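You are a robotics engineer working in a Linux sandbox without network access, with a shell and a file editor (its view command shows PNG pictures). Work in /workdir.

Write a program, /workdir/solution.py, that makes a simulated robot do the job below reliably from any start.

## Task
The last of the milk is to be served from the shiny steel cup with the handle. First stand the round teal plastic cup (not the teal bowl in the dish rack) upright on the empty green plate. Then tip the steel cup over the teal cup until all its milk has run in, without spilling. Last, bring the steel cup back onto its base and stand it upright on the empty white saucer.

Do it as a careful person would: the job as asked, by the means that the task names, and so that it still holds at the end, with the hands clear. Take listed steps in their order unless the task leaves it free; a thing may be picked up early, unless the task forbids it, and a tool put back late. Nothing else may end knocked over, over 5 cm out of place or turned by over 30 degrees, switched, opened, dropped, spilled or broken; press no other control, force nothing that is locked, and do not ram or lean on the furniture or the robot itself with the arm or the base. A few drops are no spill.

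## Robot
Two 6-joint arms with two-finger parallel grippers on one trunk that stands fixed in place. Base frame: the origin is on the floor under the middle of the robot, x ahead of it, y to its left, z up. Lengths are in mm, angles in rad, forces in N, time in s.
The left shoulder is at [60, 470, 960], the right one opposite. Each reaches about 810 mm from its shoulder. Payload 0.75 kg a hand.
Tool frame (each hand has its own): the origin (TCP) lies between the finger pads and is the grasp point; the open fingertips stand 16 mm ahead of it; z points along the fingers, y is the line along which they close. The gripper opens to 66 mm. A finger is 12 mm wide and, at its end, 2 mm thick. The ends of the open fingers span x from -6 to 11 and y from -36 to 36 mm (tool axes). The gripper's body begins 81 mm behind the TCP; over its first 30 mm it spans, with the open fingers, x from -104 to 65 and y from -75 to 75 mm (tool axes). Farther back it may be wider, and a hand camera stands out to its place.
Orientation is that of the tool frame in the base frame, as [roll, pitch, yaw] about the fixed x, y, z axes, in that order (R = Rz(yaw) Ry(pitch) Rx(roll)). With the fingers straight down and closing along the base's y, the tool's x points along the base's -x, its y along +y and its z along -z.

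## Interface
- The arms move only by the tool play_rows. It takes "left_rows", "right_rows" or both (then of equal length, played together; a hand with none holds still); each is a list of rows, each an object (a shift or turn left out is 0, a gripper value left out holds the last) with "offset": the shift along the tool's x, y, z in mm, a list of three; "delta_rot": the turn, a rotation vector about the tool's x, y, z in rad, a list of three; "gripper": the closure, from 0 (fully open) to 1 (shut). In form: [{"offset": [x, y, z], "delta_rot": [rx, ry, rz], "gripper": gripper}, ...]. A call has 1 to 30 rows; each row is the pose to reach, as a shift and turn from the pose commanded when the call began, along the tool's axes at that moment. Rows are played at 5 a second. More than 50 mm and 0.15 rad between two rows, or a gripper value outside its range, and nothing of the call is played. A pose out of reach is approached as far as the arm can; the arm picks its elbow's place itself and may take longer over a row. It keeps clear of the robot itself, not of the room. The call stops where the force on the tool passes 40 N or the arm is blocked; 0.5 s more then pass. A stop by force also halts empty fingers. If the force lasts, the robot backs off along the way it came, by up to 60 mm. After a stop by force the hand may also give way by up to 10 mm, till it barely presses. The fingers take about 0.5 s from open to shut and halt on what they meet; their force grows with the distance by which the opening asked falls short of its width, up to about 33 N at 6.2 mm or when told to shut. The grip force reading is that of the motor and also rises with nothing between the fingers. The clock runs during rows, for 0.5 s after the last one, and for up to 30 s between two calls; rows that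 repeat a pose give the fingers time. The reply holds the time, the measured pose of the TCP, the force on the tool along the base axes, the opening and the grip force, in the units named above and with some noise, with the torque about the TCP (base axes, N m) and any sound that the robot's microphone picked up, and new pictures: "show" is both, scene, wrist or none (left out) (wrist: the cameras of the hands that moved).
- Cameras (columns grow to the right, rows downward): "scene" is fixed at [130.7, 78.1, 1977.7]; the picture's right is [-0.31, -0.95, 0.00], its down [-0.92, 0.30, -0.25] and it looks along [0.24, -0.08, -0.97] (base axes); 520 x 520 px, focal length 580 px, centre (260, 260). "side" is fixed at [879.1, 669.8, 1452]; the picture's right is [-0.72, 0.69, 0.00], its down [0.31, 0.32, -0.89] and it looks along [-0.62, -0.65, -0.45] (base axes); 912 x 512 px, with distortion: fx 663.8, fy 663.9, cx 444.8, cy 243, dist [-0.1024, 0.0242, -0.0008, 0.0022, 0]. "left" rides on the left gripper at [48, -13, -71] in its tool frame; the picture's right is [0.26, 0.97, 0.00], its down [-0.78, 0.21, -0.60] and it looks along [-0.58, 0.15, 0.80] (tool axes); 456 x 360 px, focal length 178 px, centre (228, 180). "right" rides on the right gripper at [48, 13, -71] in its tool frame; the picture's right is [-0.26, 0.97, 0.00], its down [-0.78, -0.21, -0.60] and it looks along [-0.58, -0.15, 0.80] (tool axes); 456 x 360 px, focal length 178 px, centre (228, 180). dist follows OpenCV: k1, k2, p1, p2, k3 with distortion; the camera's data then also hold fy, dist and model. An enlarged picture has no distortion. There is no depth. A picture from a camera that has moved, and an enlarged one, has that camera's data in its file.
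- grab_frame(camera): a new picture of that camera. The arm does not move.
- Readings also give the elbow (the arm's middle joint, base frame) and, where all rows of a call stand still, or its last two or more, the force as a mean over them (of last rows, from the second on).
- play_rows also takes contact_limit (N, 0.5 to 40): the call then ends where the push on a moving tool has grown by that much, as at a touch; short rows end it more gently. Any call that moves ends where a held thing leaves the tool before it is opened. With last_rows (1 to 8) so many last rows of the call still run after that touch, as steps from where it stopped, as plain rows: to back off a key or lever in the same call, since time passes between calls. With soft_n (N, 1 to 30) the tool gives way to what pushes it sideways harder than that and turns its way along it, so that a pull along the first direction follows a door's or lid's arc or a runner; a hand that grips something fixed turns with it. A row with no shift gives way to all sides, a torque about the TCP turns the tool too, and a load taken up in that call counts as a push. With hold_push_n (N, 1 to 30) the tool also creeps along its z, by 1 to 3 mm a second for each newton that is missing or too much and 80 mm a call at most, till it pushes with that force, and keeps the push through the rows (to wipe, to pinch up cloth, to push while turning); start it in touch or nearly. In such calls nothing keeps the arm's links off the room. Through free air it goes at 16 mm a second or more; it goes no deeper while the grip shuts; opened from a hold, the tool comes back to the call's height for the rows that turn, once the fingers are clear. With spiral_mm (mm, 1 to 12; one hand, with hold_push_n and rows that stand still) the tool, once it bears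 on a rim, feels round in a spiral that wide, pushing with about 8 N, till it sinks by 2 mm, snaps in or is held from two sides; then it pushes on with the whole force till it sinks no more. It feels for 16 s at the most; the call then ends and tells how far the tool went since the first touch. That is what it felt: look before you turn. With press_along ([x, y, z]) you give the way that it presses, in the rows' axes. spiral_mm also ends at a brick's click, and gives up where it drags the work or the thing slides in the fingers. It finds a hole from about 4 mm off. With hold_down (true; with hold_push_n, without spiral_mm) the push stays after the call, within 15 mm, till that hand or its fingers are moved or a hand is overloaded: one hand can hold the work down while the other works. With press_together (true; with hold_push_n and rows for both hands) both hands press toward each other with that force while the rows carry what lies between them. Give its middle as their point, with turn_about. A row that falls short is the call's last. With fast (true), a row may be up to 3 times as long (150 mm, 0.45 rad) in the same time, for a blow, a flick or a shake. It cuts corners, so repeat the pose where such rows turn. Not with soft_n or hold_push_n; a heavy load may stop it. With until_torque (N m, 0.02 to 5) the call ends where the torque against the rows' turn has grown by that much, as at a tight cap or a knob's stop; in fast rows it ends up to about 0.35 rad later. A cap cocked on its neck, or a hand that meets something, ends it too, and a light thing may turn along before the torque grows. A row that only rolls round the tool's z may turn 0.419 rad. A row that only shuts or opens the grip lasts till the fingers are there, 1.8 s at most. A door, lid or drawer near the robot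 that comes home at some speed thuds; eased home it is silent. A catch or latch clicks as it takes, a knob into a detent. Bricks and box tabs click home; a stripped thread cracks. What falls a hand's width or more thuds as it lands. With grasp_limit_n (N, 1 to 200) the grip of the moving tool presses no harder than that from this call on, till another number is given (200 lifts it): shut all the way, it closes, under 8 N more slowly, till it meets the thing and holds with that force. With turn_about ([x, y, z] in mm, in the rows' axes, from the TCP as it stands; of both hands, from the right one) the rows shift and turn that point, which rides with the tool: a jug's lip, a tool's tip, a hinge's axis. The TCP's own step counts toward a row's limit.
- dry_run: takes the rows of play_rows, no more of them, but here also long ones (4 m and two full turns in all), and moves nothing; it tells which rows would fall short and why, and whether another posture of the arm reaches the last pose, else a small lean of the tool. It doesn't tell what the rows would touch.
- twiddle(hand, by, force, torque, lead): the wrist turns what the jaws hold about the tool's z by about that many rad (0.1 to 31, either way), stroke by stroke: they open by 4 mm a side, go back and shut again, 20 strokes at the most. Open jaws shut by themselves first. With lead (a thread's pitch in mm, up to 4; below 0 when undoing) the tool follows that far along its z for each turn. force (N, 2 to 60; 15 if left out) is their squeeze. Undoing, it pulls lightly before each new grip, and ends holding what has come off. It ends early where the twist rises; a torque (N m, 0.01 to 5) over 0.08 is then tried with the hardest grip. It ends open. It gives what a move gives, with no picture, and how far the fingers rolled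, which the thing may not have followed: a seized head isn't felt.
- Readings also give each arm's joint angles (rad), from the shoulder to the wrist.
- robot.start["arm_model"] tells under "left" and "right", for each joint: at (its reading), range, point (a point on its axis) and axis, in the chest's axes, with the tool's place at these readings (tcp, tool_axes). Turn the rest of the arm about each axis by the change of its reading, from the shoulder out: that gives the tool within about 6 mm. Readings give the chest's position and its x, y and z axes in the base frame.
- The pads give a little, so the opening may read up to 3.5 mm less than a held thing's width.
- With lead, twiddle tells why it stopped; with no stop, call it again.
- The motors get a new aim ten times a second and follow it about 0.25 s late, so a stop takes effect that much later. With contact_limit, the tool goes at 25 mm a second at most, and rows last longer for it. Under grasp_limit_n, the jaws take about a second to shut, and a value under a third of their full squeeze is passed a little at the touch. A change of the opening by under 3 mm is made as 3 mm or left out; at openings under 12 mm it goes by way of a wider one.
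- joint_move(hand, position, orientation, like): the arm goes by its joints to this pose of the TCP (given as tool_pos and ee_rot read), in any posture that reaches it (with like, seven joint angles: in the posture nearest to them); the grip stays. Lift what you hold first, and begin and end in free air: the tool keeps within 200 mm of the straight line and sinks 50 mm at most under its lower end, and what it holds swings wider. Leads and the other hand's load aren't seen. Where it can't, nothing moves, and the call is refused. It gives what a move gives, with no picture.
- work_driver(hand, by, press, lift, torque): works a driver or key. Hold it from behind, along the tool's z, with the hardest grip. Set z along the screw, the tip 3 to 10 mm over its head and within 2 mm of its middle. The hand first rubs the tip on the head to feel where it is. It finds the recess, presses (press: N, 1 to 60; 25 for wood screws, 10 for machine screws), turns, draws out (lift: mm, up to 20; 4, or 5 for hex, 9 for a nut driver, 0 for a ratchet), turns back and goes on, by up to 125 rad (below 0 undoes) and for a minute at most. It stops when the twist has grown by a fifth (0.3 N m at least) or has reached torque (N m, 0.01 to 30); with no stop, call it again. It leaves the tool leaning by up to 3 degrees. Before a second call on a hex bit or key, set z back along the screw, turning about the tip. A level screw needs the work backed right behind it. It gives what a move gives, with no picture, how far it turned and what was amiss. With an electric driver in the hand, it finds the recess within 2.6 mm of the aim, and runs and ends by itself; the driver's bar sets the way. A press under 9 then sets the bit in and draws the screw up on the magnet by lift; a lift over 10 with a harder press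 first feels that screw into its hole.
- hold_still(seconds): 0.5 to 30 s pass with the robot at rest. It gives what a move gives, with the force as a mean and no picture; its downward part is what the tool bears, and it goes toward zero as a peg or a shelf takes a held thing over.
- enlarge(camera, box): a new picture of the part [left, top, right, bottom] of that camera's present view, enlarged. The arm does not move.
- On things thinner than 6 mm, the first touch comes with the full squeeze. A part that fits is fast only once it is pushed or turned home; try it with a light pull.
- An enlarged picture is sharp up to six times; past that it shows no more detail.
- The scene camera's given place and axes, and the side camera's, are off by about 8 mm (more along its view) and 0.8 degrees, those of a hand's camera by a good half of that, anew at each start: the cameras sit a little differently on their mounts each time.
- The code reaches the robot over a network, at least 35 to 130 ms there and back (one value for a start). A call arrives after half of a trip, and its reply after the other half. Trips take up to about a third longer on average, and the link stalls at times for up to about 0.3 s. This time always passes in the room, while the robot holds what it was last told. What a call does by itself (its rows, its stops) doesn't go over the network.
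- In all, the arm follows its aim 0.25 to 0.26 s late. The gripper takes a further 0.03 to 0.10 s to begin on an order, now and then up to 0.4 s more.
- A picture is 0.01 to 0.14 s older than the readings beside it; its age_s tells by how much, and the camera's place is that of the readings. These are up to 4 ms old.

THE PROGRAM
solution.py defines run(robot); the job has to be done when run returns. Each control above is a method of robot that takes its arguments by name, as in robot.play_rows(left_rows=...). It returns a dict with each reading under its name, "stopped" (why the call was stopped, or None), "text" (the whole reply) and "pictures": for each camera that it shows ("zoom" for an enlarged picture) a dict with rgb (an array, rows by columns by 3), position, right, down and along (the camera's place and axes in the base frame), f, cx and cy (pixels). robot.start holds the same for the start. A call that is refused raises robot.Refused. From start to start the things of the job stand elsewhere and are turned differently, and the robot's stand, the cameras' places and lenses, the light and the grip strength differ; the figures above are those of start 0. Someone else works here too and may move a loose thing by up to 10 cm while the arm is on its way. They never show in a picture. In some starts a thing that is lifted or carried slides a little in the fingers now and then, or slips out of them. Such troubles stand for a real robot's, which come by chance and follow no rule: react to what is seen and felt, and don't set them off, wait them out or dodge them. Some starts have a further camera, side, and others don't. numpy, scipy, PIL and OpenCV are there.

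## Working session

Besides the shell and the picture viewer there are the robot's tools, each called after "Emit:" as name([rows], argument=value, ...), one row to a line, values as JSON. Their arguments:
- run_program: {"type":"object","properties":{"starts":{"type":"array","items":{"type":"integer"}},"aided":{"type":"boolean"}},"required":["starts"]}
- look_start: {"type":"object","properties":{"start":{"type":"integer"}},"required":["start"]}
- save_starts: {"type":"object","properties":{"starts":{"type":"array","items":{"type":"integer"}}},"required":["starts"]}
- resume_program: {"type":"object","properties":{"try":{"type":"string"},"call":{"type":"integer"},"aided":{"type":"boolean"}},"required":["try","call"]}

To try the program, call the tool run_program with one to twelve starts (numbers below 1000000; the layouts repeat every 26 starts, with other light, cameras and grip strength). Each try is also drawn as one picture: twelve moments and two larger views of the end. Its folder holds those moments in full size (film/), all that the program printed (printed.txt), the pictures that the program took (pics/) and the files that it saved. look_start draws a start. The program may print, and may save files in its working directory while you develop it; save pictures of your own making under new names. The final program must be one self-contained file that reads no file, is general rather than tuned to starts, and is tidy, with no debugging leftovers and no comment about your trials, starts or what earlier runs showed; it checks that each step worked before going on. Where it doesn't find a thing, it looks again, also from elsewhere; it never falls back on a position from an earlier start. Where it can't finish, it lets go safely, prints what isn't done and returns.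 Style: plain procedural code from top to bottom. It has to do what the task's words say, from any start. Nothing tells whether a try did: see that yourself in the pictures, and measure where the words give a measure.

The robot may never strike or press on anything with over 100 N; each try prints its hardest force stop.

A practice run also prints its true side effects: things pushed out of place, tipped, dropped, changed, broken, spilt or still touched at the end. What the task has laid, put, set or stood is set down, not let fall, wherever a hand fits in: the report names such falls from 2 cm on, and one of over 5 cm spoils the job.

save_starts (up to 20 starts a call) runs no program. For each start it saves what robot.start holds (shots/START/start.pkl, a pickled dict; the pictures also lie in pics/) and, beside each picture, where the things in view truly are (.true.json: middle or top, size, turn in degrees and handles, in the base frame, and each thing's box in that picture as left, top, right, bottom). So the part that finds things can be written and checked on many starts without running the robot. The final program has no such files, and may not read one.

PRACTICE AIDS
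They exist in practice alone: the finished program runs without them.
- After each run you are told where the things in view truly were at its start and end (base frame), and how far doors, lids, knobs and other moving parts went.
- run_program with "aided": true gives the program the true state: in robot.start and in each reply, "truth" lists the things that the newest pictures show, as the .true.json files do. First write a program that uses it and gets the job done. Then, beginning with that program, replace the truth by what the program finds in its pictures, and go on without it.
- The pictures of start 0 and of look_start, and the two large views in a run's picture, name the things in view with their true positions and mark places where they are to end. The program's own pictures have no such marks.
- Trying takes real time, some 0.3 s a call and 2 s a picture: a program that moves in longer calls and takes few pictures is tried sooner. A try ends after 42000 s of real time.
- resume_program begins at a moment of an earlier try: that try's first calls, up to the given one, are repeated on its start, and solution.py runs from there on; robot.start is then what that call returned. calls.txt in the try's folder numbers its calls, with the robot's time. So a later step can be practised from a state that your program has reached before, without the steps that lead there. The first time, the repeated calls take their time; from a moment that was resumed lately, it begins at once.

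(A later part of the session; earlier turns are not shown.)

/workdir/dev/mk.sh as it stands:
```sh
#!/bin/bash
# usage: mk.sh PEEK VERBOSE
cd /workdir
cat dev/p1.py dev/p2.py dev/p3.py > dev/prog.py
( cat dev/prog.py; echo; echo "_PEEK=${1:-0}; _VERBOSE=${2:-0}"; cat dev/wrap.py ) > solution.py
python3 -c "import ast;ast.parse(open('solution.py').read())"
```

```bash
cd /workdir; cat dev/p3.py
```

```text
# ---------------------------------------------------------------- grasps and plans

def rim_grip(kind, around, slant, flip):
    """One finger inside the wall and one outside; slant leans the hand along the wall for a longer reach."""
    (low_r, low_z), (top_r, top_z) = SHAPES[kind]["outline"][-2:]
    out, along = compass(around), compass(around + np.pi / 2)
    down = unit((low_r - top_r) * out + (low_z - top_z) * UP)
    depth, a = 22 - 7 * abs(slant), abs(slant)
    back = 5.5 * np.cos(a) + (depth + 5.5 * np.sin(a)) * np.tan(a + 0.29)
    front = 5.5 * np.cos(a) + max(depth * np.tan(0.29 - a), 0)
    radius = (top_r + np.sqrt(max(top_r ** 2 - (back + front) ** 2 / 4, 0))) / 2 - 1
    tip = top_z * UP + radius * out + depth * down + np.sign(slant) * (back - front) / 2 * along
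    grasp = frame(tip, np.cos(slant) * down + np.sin(slant) * along, flip * np.cross(down, along))
    return {"kind": kind, "grasp": grasp @ shift([-2.5, 0, -16]), "way": (depth + 22) * down, "opening": 30.0,
            "side": 0, "cost": 0.8 * slant ** 2}


def handle_grip(side, swing=-0.1):
    """One finger through the handle, the other outside its upright bar. Side 1 has the pot to the hand's right."""
    fingers = np.cos(0.54) * compass(side * (swing - np.pi / 2)) - np.sin(0.54) * UP
    grasp = frame(np.array([72.4, 0, 52.3]), fingers, np.cross(HANDLE[1] - HANDLE[2], fingers))
    return {"kind": "pot", "grasp": grasp @ shift([-1.8, 0, -1.0]), "way": 40 * fingers, "opening": 22.0,
            "side": side, "cost": 4 * (swing + 0.1) ** 2}


def rim_grips(kind):
    slants = np.radians([0, 15, -15, 30, -30, 40, -40, 50, -50, 58, -58])
    grips = [rim_grip(kind, around, slant, flip)
             for around in np.radians(np.arange(0, 360, 15)) for slant in slants for flip in (1, -1)]
    return [grip for grip in grips if grip["grasp"][2, 0] < 0.3]


def handle_grips():
    return [handle_grip(side, swing) for side in (1, -1) for swing in (-0.36, -0.23, -0.1, 0.03, 0.16)]


def approach(grip, thing):
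    """The tool's poses on its way in: for a close look, at the ready and in the grasp."""
    ready = thing @ shift(-grip["way"]) @ grip["grasp"]
    return [raised(ready @ shift(-15 * UP), 25), ready, thing @ grip["grasp"]]


def own(grip):
    return ("pot", "handle") if grip["kind"] == "pot" else ("cup",)


def taking_cost(hand, grip, thing):
    tools = approach(grip, thing)
    if inverse(hand, tools[-1])[3] * grip["side"] < -0.8:
        return np.inf
    return grip["cost"] + cost(hand, tools, own(grip) if grip["side"] else (grip["kind"],), grip["opening"])


def ways_to_take(grips):
    """(cost, hand, grip) for those of the grips that an arm can take now, the cheapest first."""
    options = [(taking_cost(hand, grip, world[grip["kind"]]), hand, grip) for hand in SIDE for grip in grips]
    return sorted((o for o in options if o[0] < np.inf), key=lambda o: o[0])


def holding_cost(hand, grip, things):
    """The cost of holding the thing in these poses. By the handle, the forearm has to stay rolled to one side."""
    tools = [T @ grip["grasp"] for T in things]
    joints = np.array([inverse(hand, tool) for tool in tools])
    spare = joints[:, 2].min() - BENT + 0.3 * (grip["kind"] == "cup")
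    if spare < 0 or np.min(joints[:, 3] * grip["side"]) < 0:
        return np.inf
    return cost(hand, tools, own(grip), grip["opening"]) + 1.5 * max(1 - spare / 0.25, 0) ** 2


def best_stand(hand, grip, dish):
    """The cost and the pose of the thing when it is stood in a dish, turned as suits the arm."""
    thing, place, options = world[grip["kind"]], world[dish][:3, 3] + WELL * UP, []
    straight = yaw(thing) - bearing(thing[:3, 3] - SHOULDER[hand]) + bearing(place - SHOULDER[hand])
    for swing in np.radians(np.arange(-180, 180, 12) if grip["side"] else np.arange(-84, 85, 12)):
        T = upright(place, straight + swing)
        options.append((holding_cost(hand, grip, [T, raised(T, 45)]) + (0.02 if grip["side"] else 0.2) * swing ** 2, T))
    return cheapest(options)


def tipped(grasp, cup, heading, tilt, gap):
    """The pot's pose with its lip a little past the cup's middle and its lowest point that gap above the cup's rim."""
    T = turn(-np.radians(tilt) * Y)
    T = turn((heading - bearing((T @ grasp)[:3, 2])) * UP) @ T
    place = cup + LIP_AHEAD * np.cross(UP, T[:3, 1]) - at(T, LIP)
    place[2] = cup[2] + SHAPES["cup"]["outline"][-1][1] + gap - at(T, skin("pot", 24))[:, 2].min()
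    return shift(place) @ T


def pour_poses(grip, cup, heading):
    return [tipped(grip["grasp"], cup, heading, tilt, gap) for tilt, gap, _ in POUR[:3] + POUR[4:]]


def best_pour(hand, grip):
    """The cost of pouring, and the heading of the hand for it."""
    cup = world["cup"][:3, 3]
    headings = bearing(cup - SHOULDER[hand]) + grip["side"] * np.radians(np.arange(16, 95, 8))
    return cheapest((holding_cost(hand, grip, pour_poses(grip, cup, heading)), heading) for heading in headings)


def serving_cost(hand, grip):
    """The cost of what is left to do once the pot is held by its handle. The other hand can take over after pouring."""
    stand = best_stand(hand, grip, "saucer")[0]
    return stand if state["poured"] else best_pour(hand, grip)[0] + min(stand, 6)


def serving_costs():
    return {(hand, side): serving_cost(hand, handle_grip(side)) for hand in SIDE for side in (1, -1)}


def free_places(kind):
    """Poses near where the thing stood in which it would touch nothing, each with a cost for how much they differ."""
    thing, plate, saucer = world[kind], world["plate"][:3, 3], world["saucer"][:3, 3]
    here, skip = np.r_[thing[:2, 3], COUNTER], own({"kind": kind})
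    ways = [bearing(aim - here) for aim in (plate, saucer, (plate + saucer) / 2, np.array([500, 0, COUNTER]))]
    for place in [here] + [here + far * compass(way) for way in ways for far in (45, 90, 140, 220)]:
        if place[0] > 330 and room(place[None], 50, skip) > 8:
            for swing in np.radians(np.arange(-168, 170, 12)):
                goal = upright(place, yaw(thing) + swing)
                if kind == "cup" or room(at(goal, HANDLE), HANDLE_RADIUS, skip) > 8:
                    yield 0.15 * swing ** 2 + apart(goal, thing) / 400, goal


def better_places():
    """Free poses for the pot, each with the cost of going on from there."""
    later, options = serving_costs(), []
    for change, goal in free_places("pot"):
        prices = []
        for (hand, side), rest in later.items():
            half_way = 8 - 3 * np.cos(yaw(goal) - bearing(goal[:3, 3] - SHOULDER[hand]) - 2.25 * side)
            prices.append(min(rest, 30) + min(taking_cost(hand, handle_grip(side), goal), half_way))
        options.append((change + min(prices), goal))
    return options


def moving_plan(takes, goals, start):
    """Of these ways to take a thing and these goals, the cheapest pair that works: cost, and hand, grip and goal."""
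    plans = [(first + rest, hand, grip, goal) for first, hand, grip in takes for rest, goal in goals]
    best = (np.inf, None)
    for bound, hand, grip, goal in sorted(plans, key=lambda plan: plan[0]):
        if bound >= best[0]:
            break
        price = holding_cost(hand, grip, [goal, raised(goal, LIFT)])
        if bound + price < best[0]:
            way = [raised(T, LIFT) @ grip["grasp"] for T in between(start, goal, 100, 0.6)]
            best = cheapest([best, (bound + price + cost(hand, way, own(grip), grip["opening"]), (hand, grip, goal))])
    return best


# ---------------------------------------------------------------- taking, carrying and putting down

def closer_look(hand, kind, thing, reach, turned, tilt):
    seen = sight(hand, kind, thing, reach, turned, tilt)
    if seen is None and not turned:
        seen = sight(hand, kind, thing, reach, True, tilt)
    if seen is None:
        state["missed"].append(kind)
        raise Trouble(f"the {NAMES[kind]} is not where it was")
    if apart(seen, thing) > 50 or kind == "pot" and np.cos(yaw(seen) - yaw(thing)) < np.cos(0.35):
        note(kind, seen)
        raise Trouble(f"the {NAMES[kind]} does not stand as it did")
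    return seen


def take(hand, grip):
    """Goes in by three looks, each nearer than the last, and closes the fingers."""
    kind, origin = grip["kind"], world[grip["kind"]]
    overlook([hand], middle(kind, origin), 250)
    seen = closer_look(hand, kind, origin, 45, False, 0.06)
    seen = upright(seen[:3, 3], yaw(seen))
    skew = turn((yaw(origin) - yaw(seen)) * UP if kind == "cup" else 0 * UP)
    travel(hand, approach(grip, seen @ skew)[0])
    seen = closer_look(hand, kind, seen, 22, True, 0.06)
    open_to(hand, grip["opening"])
    state["retreat"] = (hand, -0.3 * seen[:3, :3] @ skew[:3, :3] @ grip["way"])
    for _ in range(4):
        line(hand, approach(grip, seen @ skew)[1], 10)
        settle(hand, approach(grip, seen @ skew)[1], 3.5)
        before, seen = seen, closer_look(hand, kind, seen, 10, True, 0.02)
        if np.linalg.norm(middle(kind, seen) - middle(kind, before)) < 2.5:
            break
    thing = seen @ skew
    tool = thing @ grip["grasp"]
    state["retreat"] = (hand, -thing[:3, :3] @ grip["way"])
    line(hand, shift(0.3 * state["retreat"][1]) @ tool, 7)
    line(hand, tool, 4)
    settle(hand, tool, 3.5)
    open_to(hand, 0, grasp_limit_n=14 if kind == "cup" else 200)
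    tool = tool_pose(hand)
    thing = turn_about(tool[:3, 3], -lean(thing)) @ thing
    state["held"] = dict(grip, hand=hand, grasp=inv(thing) @ tool, level=thing[2, 3] - origin[2, 3])
    state["retreat"] = None
    check_hold()


def holding():
    held = state["held"]
    return opening_of(held["hand"]) > (4.5 if held["side"] else 0.8)


def check_hold():
    if not holding():
        raise Trouble(f"the {NAMES[state['held']['kind']]} is not in the fingers")


def held_pose():
    held = state["held"]
    return tool_pose(held["hand"]) @ inv(held["grasp"])


def headroom(thing):
    """How far the held thing and its arm would stay from all else, with the thing in this pose."""
    held = state["held"]
    thing = raised(thing, -held["level"])
    body = np.vstack([skin("pot", 12), HANDLE]) if held["kind"] == "pot" else skin("cup", 12)
    return min(room(at(thing, body), 0, own(held)), clearance(held["hand"], thing @ held["grasp"], own(held)))


def swung(hand, shoulder, elbow):
    """The tool's pose when these two joints have turned by so much and the wrist has kept its axes as they were."""
    tool = tool_pose(hand)
    moved = forward(hand, inverse(hand, tool) + [0, shoulder, elbow, 0, 0, 0])
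    return shift(at(moved, -HAND * UP) - at(tool, -HAND * UP)) @ tool


def draw_in():
    """Bends a stretched arm by turns, up with the shoulder and down with the elbow: so their frictions cancel."""
    held = state["held"]
    hand = held["hand"]
    for _ in range(30):
        if held["kind"] == "cup" or inverse(hand, tool_pose(hand))[2] > BENT + 0.12:
            return
        lower = swung(hand, 0.01, 0.09) @ inv(held["grasp"])
        if lower[2, 3] - held["level"] > COUNTER + LIFT and headroom(lower) > 15:
            trace(hand, [swung(hand, 0.01, elbow) for elbow in np.linspace(0.01, 0.09, 6)])
        else:
            trace(hand, [swung(hand, -shoulder, -0.01) for shoulder in np.linspace(0.01, 0.05, 5)])
        check_hold()
    raise Trouble(f"the {hand} arm cannot be drawn in")


def carry(goal):
    """Takes what is held to a pose, as low over the counter as the things on it allow."""
    draw_in()
    held, start = state["held"], held_pose()
    hand, grasp, level = held["hand"], held["grasp"], held["level"]
    options = []
    for height in LIFT + np.array([0, 15, 35, 60, 90]):
        first, last = (raised(T, max(COUNTER + level + height - T[2, 3], 0)) for T in (start, goal))
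        first = upright(first[:3, 3], yaw(first))
        for early in (0.5, 0.8, 0.2):
            midway = upright((first[:3, 3] + last[:3, 3]) / 2, yaw(first)) @ turn(early * rotation(inv(first) @ last))
            way = [first] + between(first, midway, 14, 0.07) + between(midway, last, 14, 0.07)
            joints = np.array([inverse(hand, T @ grasp) for T in way])
            if slack(joints).min() > -0.08 and np.abs(np.diff(joints, axis=0)).max() < 0.6:
                tight = max(22 - min(headroom(T) for T in way[::2]), 0)
                stretch = 20 * max(BENT - joints[:, 2].min(), 0) * (held["kind"] == "pot")
                options.append((height / 100 + tight + stretch + abs(early - 0.5), way))
    way = cheapest(options, 20)[1]
    if way is None:
        raise Trouble(f"there is no clear way for the {NAMES[held['kind']]}")
    line(hand, way[0] @ grasp, 6)
    settle(hand, way[0] @ grasp, 5)
    check_hold()
    trace(hand, [T @ grasp for T in way[1:] + between(way[-1], goal, 8, 0.05)])
    settle(hand, goal @ grasp, 4)
    check_hold()


def back_off():
    """Draws the hand back the way it came, and opens it."""
    (hand, way), state["retreat"] = state["retreat"], None
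    start = tool_pose(hand)
    out = shift(1.15 * way) @ start
    clear = shift(20 * unit(SHOULDER[hand] - out[:3, 3]) + 45 * UP) @ out
    trace(hand, between(start, out, 7, 0.1) + between(out, clear, 15, 0.1))
    open_to(hand, 66)


def let_go():
    held = state["held"]
    state["retreat"], state["held"] = (held["hand"], -held_pose()[:3, :3] @ held["way"]), None
    open_to(held["hand"], held["opening"] + 2)
    back_off()


def put_down(spot):
    """Lowers what is held till the arm no longer sinks, so that it stands before the fingers open."""
    held = state["held"]
    hand, bottom = held["hand"], spot[2, 3] - (2 if held["kind"] == "cup" else 18)
    line(hand, raised(spot, held_pose()[2, 3] - spot[2, 3] - 11) @ held["grasp"], 4)
    short = 0.0
    for _ in range(24):
        before = held_pose()[2, 3]
        if short > 5.5 or before < bottom:
            break
        line(hand, shift(-3 * UP) @ tool_pose(hand), 3)
        short = max(short + 2.3 - (before - held_pose()[2, 3]), 0)
    note(held["kind"], held_pose())
    let_go()


def move_to(goal):
    spot = raised(goal, state["held"]["level"])
    carry(raised(spot, LIFT))
    put_down(spot)


def put_back():
    """Stands what is held near where it was taken from, so that the job can go on from there."""
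    held = state["held"]
    kind = held["kind"]
    goals = better_places() if kind == "pot" else list(free_places(kind))
    plan = moving_plan([(0, held["hand"], held)], goals, raised(held_pose(), -held["level"]))[1]
    move_to(world[kind] if plan is None else plan[2])


# ---------------------------------------------------------------- one hand's camera guides the other hand

def post_watch(things, point, away=np.zeros(3)):
    """Brings the free hand's camera to where it will see the held thing in these poses; if it can, not along away."""
    held = state["held"]
    eye, options = OTHER[held["hand"]], []
    points, radii = map(np.concatenate, zip(*(balls(held["hand"], T @ held["grasp"]) for T in things)))
    for heading in bearing(point - SHOULDER[eye]) + np.radians(np.arange(-75, 76, 15)):
        for pitch, distance in ((0.7, 280), (0.9, 280), (1.1, 280), (0.7, 340), (0.9, 340), (0.6, 420), (0.8, 420)):
            tool = looking(eye, heading, pitch, point, distance)
            mine, my_radii = balls(eye, tool, 66.0)
            if np.min(np.linalg.norm(mine[:, None] - points, axis=2) - my_radii[:, None] - radii) < 50:
                continue
            ray = unit(at(tool, state["lens"][eye]["position"]) - point)
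            aside = np.linalg.norm(np.cross(points - point, ray), axis=1) - radii
            hidden = np.sum(np.maximum(1 - aside[(points - point) @ ray > 30] / 70, 0) ** 2) / len(things)
            price = hidden + distance / 200 + abs(pitch - 0.85) + max(compass(heading) @ away, 0)
            options.append((price + cost(eye, [tool], opening=66.0), tool))
    tool = cheapest(options)[1]
    if tool is None:
        raise Trouble("the free hand finds no place to watch from")
    travel(eye, tool)
    state["watch"] = None


def guide(base, place):
    """Sees how the held thing lies to its base, which the holding arm takes to be at place.

    Corrects the grasp for how the thing has turned in the fingers, and returns the corrected place.
    """
    held, thing, known = state["held"], held_pose(), state["watch"]
    eye, kind = OTHER[held["hand"]], held["kind"]
    guess = raised(thing, -held["level"]) if known is None else standing(known) @ shift(-place) @ thing
    seen = sight(eye, kind, guess, 45 if known is None else 20, kind == "pot", 0.12)
    if seen is None:
        raise Trouble(f"the {NAMES[kind]} is not seen in the hand")
    if known is None:
        known = state["watch"] = sight(eye, base, world[base], 55, behind=(kind, seen))
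    elif not still_there(eye, base, known, (kind, seen)):
        known = None
    if known is None:
        moved = search_round(eye, base, world[base][:2, 3], 140)
        if moved is not None:
            note(base, moved)
        raise Trouble(f"the {NAMES[base]} is not where it was")
    relative, tool = inv(standing(known)) @ seen, tool_pose(held["hand"])
    if kind == "cup":
        relative = relative @ turn((yaw(thing) - yaw(relative)) * UP)
    thing = turn_about(tool[:3, 3], rotation(relative @ inv(thing))) @ thing
    held["grasp"] = inv(thing) @ tool
    place = thing[:3, 3] - relative[:3, 3]
    # A picture tells least about the distance along its view, so that is weighed against the height the arm reads.
    ray = unit(middle(kind, seen) - lens(eye)["position"])
    miss = place[2] - world[base][2, 3] - held["level"]
    if abs(miss) > 32:
        raise Trouble(f"the {NAMES[kind]} is not seen where the hand holds it")
    return place - ray * miss * ray[2] / (ray[2] ** 2 + 0.8)


def stand_on(dish):
    """Stands what is held in the middle of a dish, and checks that it stays there."""
    held = state["held"]
    hand, kind = held["hand"], held["kind"]
    park(OTHER[hand])
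    spot = best_stand(hand, held, dish)[1]
    if spot is None:
        raise Trouble(f"the {hand} arm does not reach the {NAMES[dish]}")
    place = world[dish][:3, 3] + held["level"] * UP
    carry(upright(place + 52 * UP, yaw(spot)))
    post_watch([spot, raised(spot, 40)], spot[:3, 3] + 40 * UP)
    within = 8 if kind == "cup" else 3.5
    for _ in range(5):
        place = guide(dish, place)
        spot = upright(place + WELL * UP, yaw(spot))
        if steps(held_pose(), raised(spot, 15), within + 2, 0.06) == 1 and apart(held_pose(), spot) < within:
            break
        across = raised(spot, max(held_pose()[2, 3] - spot[2, 3] - 12, 15))
        way = between(held_pose(), across, 6, 0.04) + between(across, raised(spot, 15), 6, 1)
        trace(hand, [T @ held["grasp"] for T in way])
        settle(hand, raised(spot, 15) @ held["grasp"])
    put_down(spot)
    guess = standing(state["watch"]) @ upright(WELL * UP, yaw(spot))
    seen = sight(OTHER[hand], kind, guess, 25, kind == "pot")
    if seen is None or seen[:3, 2] @ guess[:3, 2] < np.cos(0.2):
        raise Trouble(f"the {NAMES[kind]} is not seen upright on the {NAMES[dish]}")


# ---------------------------------------------------------------- the job

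def tip(cup, heading, start, end, rows):
    """Goes evenly from one (tilt, gap) over the cup to another."""
    held = state["held"]
    stages = np.linspace(start, end, rows + 1)[1:]
    trace(held["hand"], [tipped(held["grasp"], cup, heading, *stage) @ held["grasp"] for stage in stages])
    check_hold()


def pour():
    """Tips the pot low over the cup, briskly enough for a steady stream, till well past where it is empty."""
    held = state["held"]
    hand, heading = held["hand"], best_pour(held["hand"], held)[1]
    if heading is None:
        raise Trouble(f"the {hand} arm does not reach the teal cup")
    poses = pour_poses(held, world["cup"][:3, 3], heading)
    cup = world["cup"][:3, 3] + held["level"] * UP
    carry(raised(poses[0], held["level"]))
    post_watch(poses, world["cup"][:3, 3] + 80 * UP, np.cross(UP, poses[2][:3, 1]))
    cup = guide("cup", cup)
    try:
        for start, end in zip(POUR, POUR[1:]):
            tip(cup, heading, start[:2], end[:2], end[2])
            cup = guide("cup", cup)
            if not 70 < end[0] < 115:
                settle(hand, tipped(held["grasp"], cup, heading, *end[:2]) @ held["grasp"], 3)
        state["reading"] = state["robot"].hold_still(seconds=4)
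        emptied = tilt_of(held_pose()) > 115
    finally:
        if holding():
            tilt = tilt_of(held_pose())
            tip(cup, heading, (tilt, 12), (tilt, 30), 4)
            tip(cup, heading, (tilt, 30), POUR[0][:2], int(tilt / 4) + 1)
    if not emptied:
        raise Trouble("the steel cup was not tipped far enough")
    state["poured"] = True


def cup_to_plate():
    takes = ways_to_take(rim_grips("cup"))[:40]
    choice = cheapest((price + best_stand(hand, grip, "plate")[0], (hand, grip)) for price, hand, grip in takes)[1]
    if choice is None:
        raise Trouble("neither arm reaches both the teal cup and the green plate")
    take(*choice)
    stand_on("plate")


def serve():
    """Takes the pot by its handle, pours if that is still to do and stands it on the saucer; or first turns it."""
    takes = ways_to_take(handle_grips())
    price, choice = cheapest((first + serving_cost(hand, grip), (hand, grip)) for first, hand, grip in takes)
    if price > min(serving_costs().values()) + 1.5:
        takes = ways_to_take(rim_grips("pot") + handle_grips())[:80]
        turning_price, turning = moving_plan(takes, better_places(), world["pot"])
        if turning_price + 1.5 + state["turns"] < price:
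            hand, grip, goal = turning
            take(hand, grip)
            move_to(goal)
            state["turns"] += 1
            return
    if choice is None:
        raise Trouble("neither arm can take the steel cup and do the rest with it")
    take(*choice)
    if not state["poured"]:
        pour()
    stand_on("saucer")


def clear_hands():
    """Puts back what is still held and takes both hands away from the things."""
    if state["held"]:
        hand = state["held"]["hand"]
        open_to(hand, 0)
        if holding():
            park(OTHER[hand])
            put_back()
        else:
            let_go()
    if state["retreat"]:
        back_off()
    for hand in SIDE:
        park(hand)


def undone():
    checks = [(stands_on("cup", "plate"), "the teal cup does not stand on the green plate"),
              (state["poured"], "the milk is not poured"),
              (stands_on("pot", "saucer"), "the steel cup does not stand on the saucer")]
    return [words for done, words in checks if not done]


def give_up(robot):
    """Lets go as safely as can be: where it is held, if the thing can't be put back."""
    for attempt in range(4):
        try:
            if attempt > 1 and state["held"]:
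                thing = held_pose()
                put_down(upright(np.r_[thing[:2, 3], COUNTER + state["held"]["level"]], yaw(thing)))
            clear_hands()
            return
        except (Trouble, robot.Refused) as trouble:
            print("The hands are not yet clear, because", trouble)


def run(robot):
    world.clear()
    state.update(robot=robot, reading=robot.start, held=None, retreat=None, watch=None, poured=False, turns=0)
    state.update(missed=[], drift={hand: np.zeros(6) for hand in SIDE})
    state["lens"] = {hand: moved_camera(robot.start["pictures"][hand], inv(tool_pose(hand))) for hand in SIDE}
    state["lens"]["scene"] = robot.start["pictures"]["scene"]
    uncalibrated = list(SIDE)
    for _ in range(14):
        try:
            while uncalibrated:
                calibrate(uncalibrated.pop())
            clear_hands()
            for kind in ("plate", "saucer", "cup", "pot"):
                find(kind)
            if not stands_on("cup", "plate"):
                cup_to_plate()
            elif undone():
                serve()
            elif milk_in_cup():
                print("Done: the milk is in the teal cup on the green plate, and the steel cup stands on the saucer.")
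                return
            else:
                print("Not done: the steel cup has been emptied, but no milk is to be seen in the teal cup.")
                return
        except (Trouble, robot.Refused) as trouble:
            print("Trying again, because", trouble)
    give_up(robot)
    print("Not done:", "; ".join(undone()) or "the last look at the result is missing")
```

```bash
cd /workdir; cat dev/wrap.py; cat dev/wraptest.py; cat dev/show.py; cat dev/pours.py; cat dev/off.py
```

```text
# ======================= dev wrapper =======================
import builtins, pickle, sys, time, traceback
_OUT = open('out.txt', 'w', buffering=1); _LOG = []; _T = {'truth': None, 'clock': 0, 'calls': 0, 'pics': 0}
_TN = {'cup': 'plastic cup', 'plate': 'bread plate', 'saucer': 'saucer', 'pot': 'milk pot'}
np.set_printoptions(precision=1, suppress=True, linewidth=200)
def _p(*a): builtins.print(f"[{_T['clock']:6.1f} c{_T['calls']}]", *a, file=_OUT)
def print(*a): _p('PRINT', *a); builtins.print(*a)
def _true(kind):
    for t in _T['truth'] or []:
        if t['name'] == _TN[kind]: return t
def _ts(kind):
    t = _true(kind)
    if not t: return ''
    c = np.array(t['centre']); a = np.radians(t['yaw'] + (180 if kind == 'pot' else 0))
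    if kind == 'pot' and t['tilt'] < 20: c = c - 18 * compass(a)
    return f"true {c[:2]} foot {t['foot_top_z'][0]} yaw {(np.degrees(a) + 180) % 360 - 180:.0f} tilt {t['tilt']}"
def _ps(T): return 'None' if T is None else f"{T[:3, 3]} yaw {np.degrees(yaw(T)):.0f} lean {np.degrees(lean(T))[:2]}"
class _Robot:
    def __init__(s, r): s.r = r; s.start = r.start; s.Refused = r.Refused
    def __getattr__(s, name):
        def call(**k):
            _T['calls'] += 1
            r = getattr(s.r, name)(**k)
            _T['clock'] = r.get('clock', _T['clock'])
            if r.get('truth') is not None and r.get('pictures'):
                tr = r['truth']; _T['truth'] = tr['things'] if isinstance(tr, dict) else tr
            if name in ('play_rows', 'hold_still'):
                h = 'left' if 'left_rows' in k else 'right'
                extra = [l for l in r['text'].split('\n') if any(w in l.lower() for w in ('sound', 'heard', 'short', 'stopp', 'slip', 'left the'))]
                if r['stopped'] or extra: _p('   !!', r['stopped'], extra)
                if _VERBOSE and name == 'play_rows':
                    _p('    ', h, len(k[h + '_rows']), np.array(r[h + '_tool_pos']), 'F', np.array(r[h + '_ft_force']), 'o', r[h + '_opening'], 'q', np.degrees(np.array(r[h + '_joint angles']))[[0, 1, 3, 4, 5, 6]])
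            return r
        return call
_fit = fit
def fit(kind, guess, picture, *a):
    t = time.process_time(); score, T = _fit(kind, guess, picture, *a)
    stack = [f.name for f in traceback.extract_stack()[-7:-1] if not f.name.startswith('_') and f.name not in ('sight', 'call', 'run')]
    pic = {k: v for k, v in picture.items() if isinstance(k, str)}; pic['mask'] = pic['mask'].astype(np.uint8)
    _LOG.append(dict(pic=pic, cam=_T['cam'], kind=kind, guess=guess, args=a, T=T, score=score, tag=stack[-1], truth=_T['truth'], clock=_T['clock'], read={k: v for k, v in state['reading'].items() if k not in ('pictures', 'text', 'arm_model', 'truth')}))
    _p(f"  #{len(_LOG) - 1} {stack[-1]} {_T['cam']} {kind} {score:.2f} {_ps(T)} moved {T[:3, 3] - guess[:3, 3]} {_ts(kind)}")
    return score, T
_snap = snap
def snap(camera, *a):
    _T['cam'] = camera; _T['pics'] += 1
    return _snap(camera, *a)
def _trace(name, show=lambda *a: '', after=lambda r, *a: None):
    f = globals()[name]
    def _g(*a, **k):
        try: _p(name, show(*a))
        except Exception as e: _p(name, 'LOGERR', repr(e))
        r = f(*a, **k)
        try: s = after(r, *a)
        except Exception as e: s = 'LOGERR ' + repr(e)
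        if s: _p('  ->', s)
        return r
    globals()[name] = _g
def _peek(tag):
    if not _PEEK: return
    cam = 'side' if 'side' in _T['cams'] else 'scene'
    p = _T['cams'][cam]; p = dict(p, f=p.get('f', p.get('fx')))
    c = held_pose()[:3, 3] + 30 * held_pose()[:3, 2] if state['held'] else tool_pose(_T['hand'])[:3, 3]
    uv = project(p, c); r = 130 * pixels_per_mm(p, c); H, W = p['rgb'].shape[:2]
    box = [int(np.clip(uv[0] - r, 0, W - 30)), int(np.clip(uv[1] - r, 0, H - 30)), int(np.clip(uv[0] + r, 30, W)), int(np.clip(uv[1] + r, 30, H))]
    pic = state['robot'].enlarge(camera=cam, box=box)['pictures']['zoom']
    _LOG.append(dict(pic=pic, cam=cam, kind=None, tag=tag, truth=_T['truth'], clock=_T['clock']))
    _p(f"  #{len(_LOG) - 1} peek {tag}", _ts(state['held']['kind']) if state['held'] else '', '| held', _ps(held_pose()) if state['held'] else '')
_trace('calibrate', lambda h: h, lambda r, h: str(state['lens'][h]['position']))
_trace('take', lambda h, g: (_T.update(hand=h), f"{h} {g['kind']} side={g.get('side')} q={np.degrees(inverse(h, world[g['kind']] @ g['grasp']))}")[1],
       lambda r, h, g: (_peek('taken'), f"opening {opening_of(h)} level {state['held']['level']:.1f} grasp off {(inv(g['grasp']) @ state['held']['grasp'])[:3, 3]}")[1])
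_trace('carry', _ps, lambda r, g: (_peek('carried'), f"{_ps(held_pose())} opening {opening_of(state['held']['hand'])}")[1])
_trace('put_down', _ps, lambda r, s: _peek('put'))
_trace('let_go', lambda: (_peek('letgo'), _ps(held_pose()))[1])
_trace('guide', lambda *a: '', lambda r, *a: f"place {r} held {_ps(held_pose())}")
_trace('post_watch', lambda *a: '', lambda r, *a: (lambda h: f"{h} {tool_pose(h)[:3, 3]} q={np.degrees(inverse(h, tool_pose(h)))}")(OTHER[state['held']['hand']]))
_trace('tip', lambda c, h, a, b, n: f'to {b}')
for _n in ('pour', 'clear_hands', 'overlook'): _trace(_n)
_trace('stand_on', lambda d: d)
def _dump():
    for e in _LOG:
        p = e['pic'] = dict(e['pic'])
        p['rgb'] = cv2.imencode('.jpg', p['rgb'], [cv2.IMWRITE_JPEG_QUALITY, 96, cv2.IMWRITE_JPEG_SAMPLING_FACTOR, cv2.IMWRITE_JPEG_SAMPLING_FACTOR_444])[1]
        if 'mask' in p: p['mask'] = cv2.imencode('.png', p['mask'].astype(np.uint8))[1]
    pickle.dump(_LOG, open('log.pkl', 'wb'))
_run = run
def run(robot):
    _T['cams'] = robot.start['pictures']
    try: _run(_Robot(robot))
    except Exception: _p(traceback.format_exc()); builtins.print('CRASH', traceback.format_exc()[-400:])
    finally:
        _p('end; pictures', _T['pics']); _dump()
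# runs solution.py (with wrapper) on the kinematic stand-in
import sys,os,types
from sim import *
src=open('solution.py').read(); M=types.ModuleType('sol'); 
os.makedirs('/tmp/wt',exist_ok=True); s=Sim(int(sys.argv[1])); S[0]=s; os.chdir('/tmp/wt'); exec(compile(src,'solution.py','exec'),M.__dict__)
for n in ('order_for','calibrate','sight','search','still_there','milk_in_cup'):
    if hasattr(prog,n): setattr(M,n,getattr(prog,n) if n!='order_for' else (lambda h,q: M.forward(h,q)))
M._PEEK=0; s.read['text']=''
M.run(s); t=open('out.txt').read(); print('LOGERR' in t, t[-300:])
import sys,glob
from off import *
from sheet import sheet
L=load(sys.argv[1])
idx=eval(sys.argv[2]) if len(sys.argv)>2 else range(len(L))
cols=int(sys.argv[3]) if len(sys.argv)>3 else 5
w=int(sys.argv[4]) if len(sys.argv)>4 else 330
plain=len(sys.argv)>5
ims=[];lab=[]
for i in idx:
    if i>=len(L): break
    e=L[i]
    if e['kind'] and not plain: ims.append(overlay(e['pic'],e['kind'],e['T'],guess=e['guess'])); lab.append(f"{i} {e['tag']} {e['cam'][0]} {e['kind']} {e['score']:.2f}")
    else: ims.append(e['pic']['rgb'][:,:,::-1]); lab.append(f"{i} {e['tag']}")
sheet(ims,'view/a.png',w=w,h=int(w*360/456),cols=cols,labels=lab)
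import sys,glob
from off import *
from sheet import sheet
ims=[];lab=[]
for d in sys.argv[1:]:
    d=glob.glob(f'runs/{d}')[0]
    L=pickle.load(open(d+'/log.pkl','rb'))
    idx=[i for i,e in enumerate(L) if e['kind']=='cup' and e['tag']=='still_there'][-8:]
    last=[i for i,e in enumerate(L) if e['kind']=='plate' and e['cam']=='scene'][-1]
    for i in idx[2:6]+[last]:
        t=[t for t in L[i]['truth'] or [] if t['name']=='milk pot']
        ims.append(L[i]['pic']['rgb'][:,:,::-1]); lab.append(f"{d[5:]} {i} {t[0]['tilt'] if t else ''}")
sheet(ims,'view/a.png',w=380,h=330,cols=5,labels=lab)
import sys,json,pickle,time
sys.path.insert(0,'dev')
import numpy as np
import prog as P
from prog import *
TN={'cup':'plastic cup','plate':'bread plate','saucer':'saucer','pot':'milk pot'}
def true_pose(kind,things):
    t=[t for t in things if t['name']==TN[kind]]
    if not t: return None
    t=t[0]
    if kind=='pot':
        a=np.radians(t['yaw']+180); c=np.array(t['centre'])-18*compass(a)
    else: a=np.radians(t['yaw']); c=np.array(t['centre'],float)
    c[2]=t['foot_top_z'][0]
    return upright(c,a)
def things_of(i):
    out={}
    import glob
    for f in sorted(glob.glob(f'shots/{i}/pics/*.true.json')):
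        for t in json.load(open(f))['things']: out.setdefault(t['name'],t)
    return list(out.values())
def fake(hand,tool):
    state['reading'][hand+'_tool_pos']=tool[:3,3].copy()
    state['reading'][hand+'_ee_rot']=Rotation.from_matrix(tool[:3,:3]).as_euler('xyz')
def setup(i):
    s=pickle.load(open(f'shots/{i}/start.pkl','rb'))
    state.update(reading=dict(s),held=None,poured=False,turns=0,missed=[],drift={h:np.zeros(6) for h in SIDE})
    state['lens']={h:moved_camera(s['pictures'][h],inv(tool_pose(h))) for h in SIDE}; state['lens']['scene']=s['pictures']['scene']
    th=things_of(i); world.clear()
    for k in TN: world[k]=true_pose(k,th)
    return s,th
def parked():
    for h in SIDE: fake(h,shift([300,SIDE[h]*470,1160])@pointing(0,1.2))
class Fake:
    def __init__(s,start): s.start=start
    def grab_frame(s,camera): return {'pictures':{camera:dict(s.start['pictures'][camera])}}
    def enlarge(s,camera,box):
        p=s.start['pictures'][camera]; H,W=p['rgb'].shape[:2]; l,t,r,b=box
        k=min(W/(r-l),H/(b-t),6); cx,cy=(l+r)/2,(t+b)/2
        M=np.array([[k,0,W/2-k*cx],[0,k,H/2-k*cy]])
        return {'pictures':{'zoom':dict(p,rgb=cv2.warpAffine(p['rgb'],M,(W,H),flags=cv2.INTER_CUBIC),f=p['f']*k,cx=W/2+k*(p['cx']-cx),cy=H/2+k*(p['cy']-cy))}}
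def overlay(pic,kind,T,handle=True,k=1,guess=None):
    im=cv2.resize(pic['rgb'][:,:,::-1],None,fx=k,fy=k,interpolation=cv2.INTER_CUBIC)
    if 'mask' in pic:
        m=cv2.resize(pic['mask'].astype(np.float32),None,fx=k,fy=k)<0.5; im[m]=im[m]*0.6+np.array([60,0,60])
    for TT,col in ((guess,(255,128,0)),(T,(0,0,255))):
        if TT is None: continue
        e=all_edges(kind,TT,pic,handle); U=project(pic,laid_out(e,TT,pic)[0])
        for u in ((U+0.5)*k-0.5)[::(1 if TT is T else 3)]:
            if np.all(np.abs(u)<9999): cv2.circle(im,(int(u[0]*16),int(u[1]*16)),14,col,-1,cv2.LINE_AA,4)
    return im

def load(d):
    import glob
    L=pickle.load(open(sorted(glob.glob(f'runs/{d}' if glob.glob(f'runs/{d}') else f'runs/{d}*'))[0]+'/log.pkl','rb'))
    for e in L:
        p=e['pic']
        if p['rgb'].ndim<3: p['rgb']=cv2.imdecode(p['rgb'],1); 
        if 'mask' in p: p['mask']=(cv2.imdecode(p['mask'],0) if min(p['mask'].shape+(1,)[:2-p['mask'].ndim])==1 else p['mask']).astype(np.float32)
    return L
```

```bash
cd /workdir; export OMP_NUM_THREADS=1; dev/mk.sh 1 1; sed -i "s/L=pickle.load(open(d+'\/log.pkl','rb'))/L=load(d[5:])/" dev/pours.py; time python3 dev/wraptest.py 0; cat dev/sim.py
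```

```text
Done: the milk is in the teal cup on the green plate, and the steel cup stands on the saucer.
False  o 66.0 q [ -0.1 -19.3  90.8   0.1 108.9  -0.2]
[   0.0 c88]      right 20 [ 300. -470. 1160.] F [0.1 0.3 0.7] o 66.0 q [  0.  -19.2  90.8  -0.1 108.9   0.1]
[   0.0 c88] PRINT Done: the milk is in the teal cup on the green plate, and the steel cup stands on the saucer.
[   0.0 c88] end; pictures 0

# kinematic stand-in: perfect arm, perfect sight
from off import *
import prog,builtins,traceback
np.set_printoptions(precision=1,suppress=True,linewidth=200)
class Sim:
    class Refused(Exception): pass
    def __init__(s,i,move=None):
        s.start,th=setup(i); s.true=dict(world); s.read=dict(s.start); s.held=None; s.t=0; s.near={}; s.maxtilt=0; s.ev=[]; s.minq=np.full(6,9.)
        s.jug=[np.array(t['centre']) for t in th if t['name']=='milk jug']
        if not s.jug:
            c=[t for t in th if t['name']=='wiping cloth']; s.jug=[np.array([657,c[0]['centre'][1]-10,960])] if c else []
        if move: 
            for k,d in move.items(): s.true[k]=shift(d)@s.true[k]
    def pose(s,h):
        T=shift(s.read[h+'_tool_pos']); T[:3,:3]=Rotation.from_euler('xyz',s.read[h+'_ee_rot']).as_matrix(); return T
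    def hold_still(s,seconds): s.t+=seconds; return dict(s.read)
    def play_rows(s,**k):
        h='left' if 'left_rows' in k else 'right'; T0=s.pose(h); s.t+=0.2*len(k[h+'_rows'])+0.6
        for r in k[h+'_rows']:
            T=T0@shift(r.get('offset',[0,0,0]))@turn(r.get('delta_rot',[0,0,0]))
            if s.held and s.held[0]==h:
                kind=s.held[1]; P_=T@inv(s.held[2]); floor=900+9*any(apart(P_,s.true[d])<60 for d in ('plate','saucer'))
                if P_[2,3]<floor: T=raised(T,floor-P_[2,3]); P_=T@inv(s.held[2])
                s.true[kind]=P_; s.maxtilt=max(s.maxtilt,tilt_of(P_))
            s.read[h+'_tool_pos']=T[:3,3].copy(); s.read[h+'_ee_rot']=Rotation.from_matrix(T[:3,:3]).as_euler('xyz')
            q=inverse(h,T); s.minq=np.minimum(s.minq,slack(q))
            if s.held and s.held[0]==h:
                pq=getattr(s,'pq',q); d=q-pq
                if d[1]*d[2]<-1e-7: s.opp=min(getattr(s,'opp',999),np.degrees(q[2]))
                s.top=max(getattr(s,'top',0),(s.true[s.held[1]][2,3]-900)*(s.maxtilt<1))
            s.pq=q
            pts,rad=balls(h,T,s.read[h+'_opening'])
            for j in s.jug:
                for dx,R in ((23,43),(-45,8),(-64,8)):
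                    out=np.linalg.norm(pts[:,:2]-(j[:2]+[dx,0]),axis=1)-R; over=pts[:,2]-1020
                    s.near['jug']=min(s.near.get('jug',999),np.min(np.hypot(np.maximum(out,0),np.maximum(over,0))-rad))
            o,orad=balls(OTHER[h],s.pose(OTHER[h]),66)
            s.near['arm']=min(s.near.get('arm',999),np.min(np.linalg.norm(pts[:,None]-o,axis=2)-rad[:,None]-orad))
            s.near['top']=min(s.near.get('top',999),np.min(pts[:,2]-rad)-900)
            if 'gripper' in r:
                op=66*(1-r['gripper'])
                if op<1 and not s.held:
                    kind=min(('cup','pot'),key=lambda k:apart(s.true[k],T)); g=inv(s.true[kind])@T; s.held=(h,kind,g)
                    op=9.4 if g[0,3]>60 else 3.5; s.ev.append(f"{h[0]}:{kind}{'H' if op>5 else ''}")
                elif op<1: op=s.read[h+'_opening']
                elif s.held and s.held[0]==h: s.held=None
                s.read[h+'_opening']=op
        return dict(s.read,stopped=None)
S=[None]
prog.order_for=lambda hand,q: forward(hand,q)
prog.calibrate=lambda h: None
prog.sight=lambda cam,kind,*a,**k: S[0].true[kind].copy()
prog.search=lambda cam,kind,*a: S[0].true[kind].copy()
prog.still_there=lambda *a: True
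if hasattr(prog,'milk_in_cup'): prog.milk_in_cup=lambda *a: True
def go(i,move=None):
    S[0]=s=Sim(i,move); prog.print=lambda *a: s.ev.append('['+' '.join(map(str,a)).replace('Trying again, because ','')[:50]+']') if not str(a[0]).startswith('Done') else s.ev.append('DONE')
    t=time.time()
    try: prog.run(s)
    except Exception as e: s.ev.append('CRASH '+traceback.format_exc()[-300:])
    ev=[e for k,e in enumerate(s.ev) if not k or e!=s.ev[k-1] or e[0]!='[']
    return s,f"{i:2d} {s.t:.0f}s cpu {time.time()-t:.0f} tilt {s.maxtilt:.0f} opp {getattr(s,'opp',0):.0f} top {getattr(s,'top',0):.0f} near {[int(v) for v in s.near.values()]} slack {np.round(s.minq,2).min():.2f}@{np.argmin(s.minq)} "+' '.join(ev)
if __name__=='__main__':
    for i in eval(sys.argv[1]): print(go(i)[1],flush=True)
real	0m3.544s
user	0m3.474s
sys	0m0.056s
```

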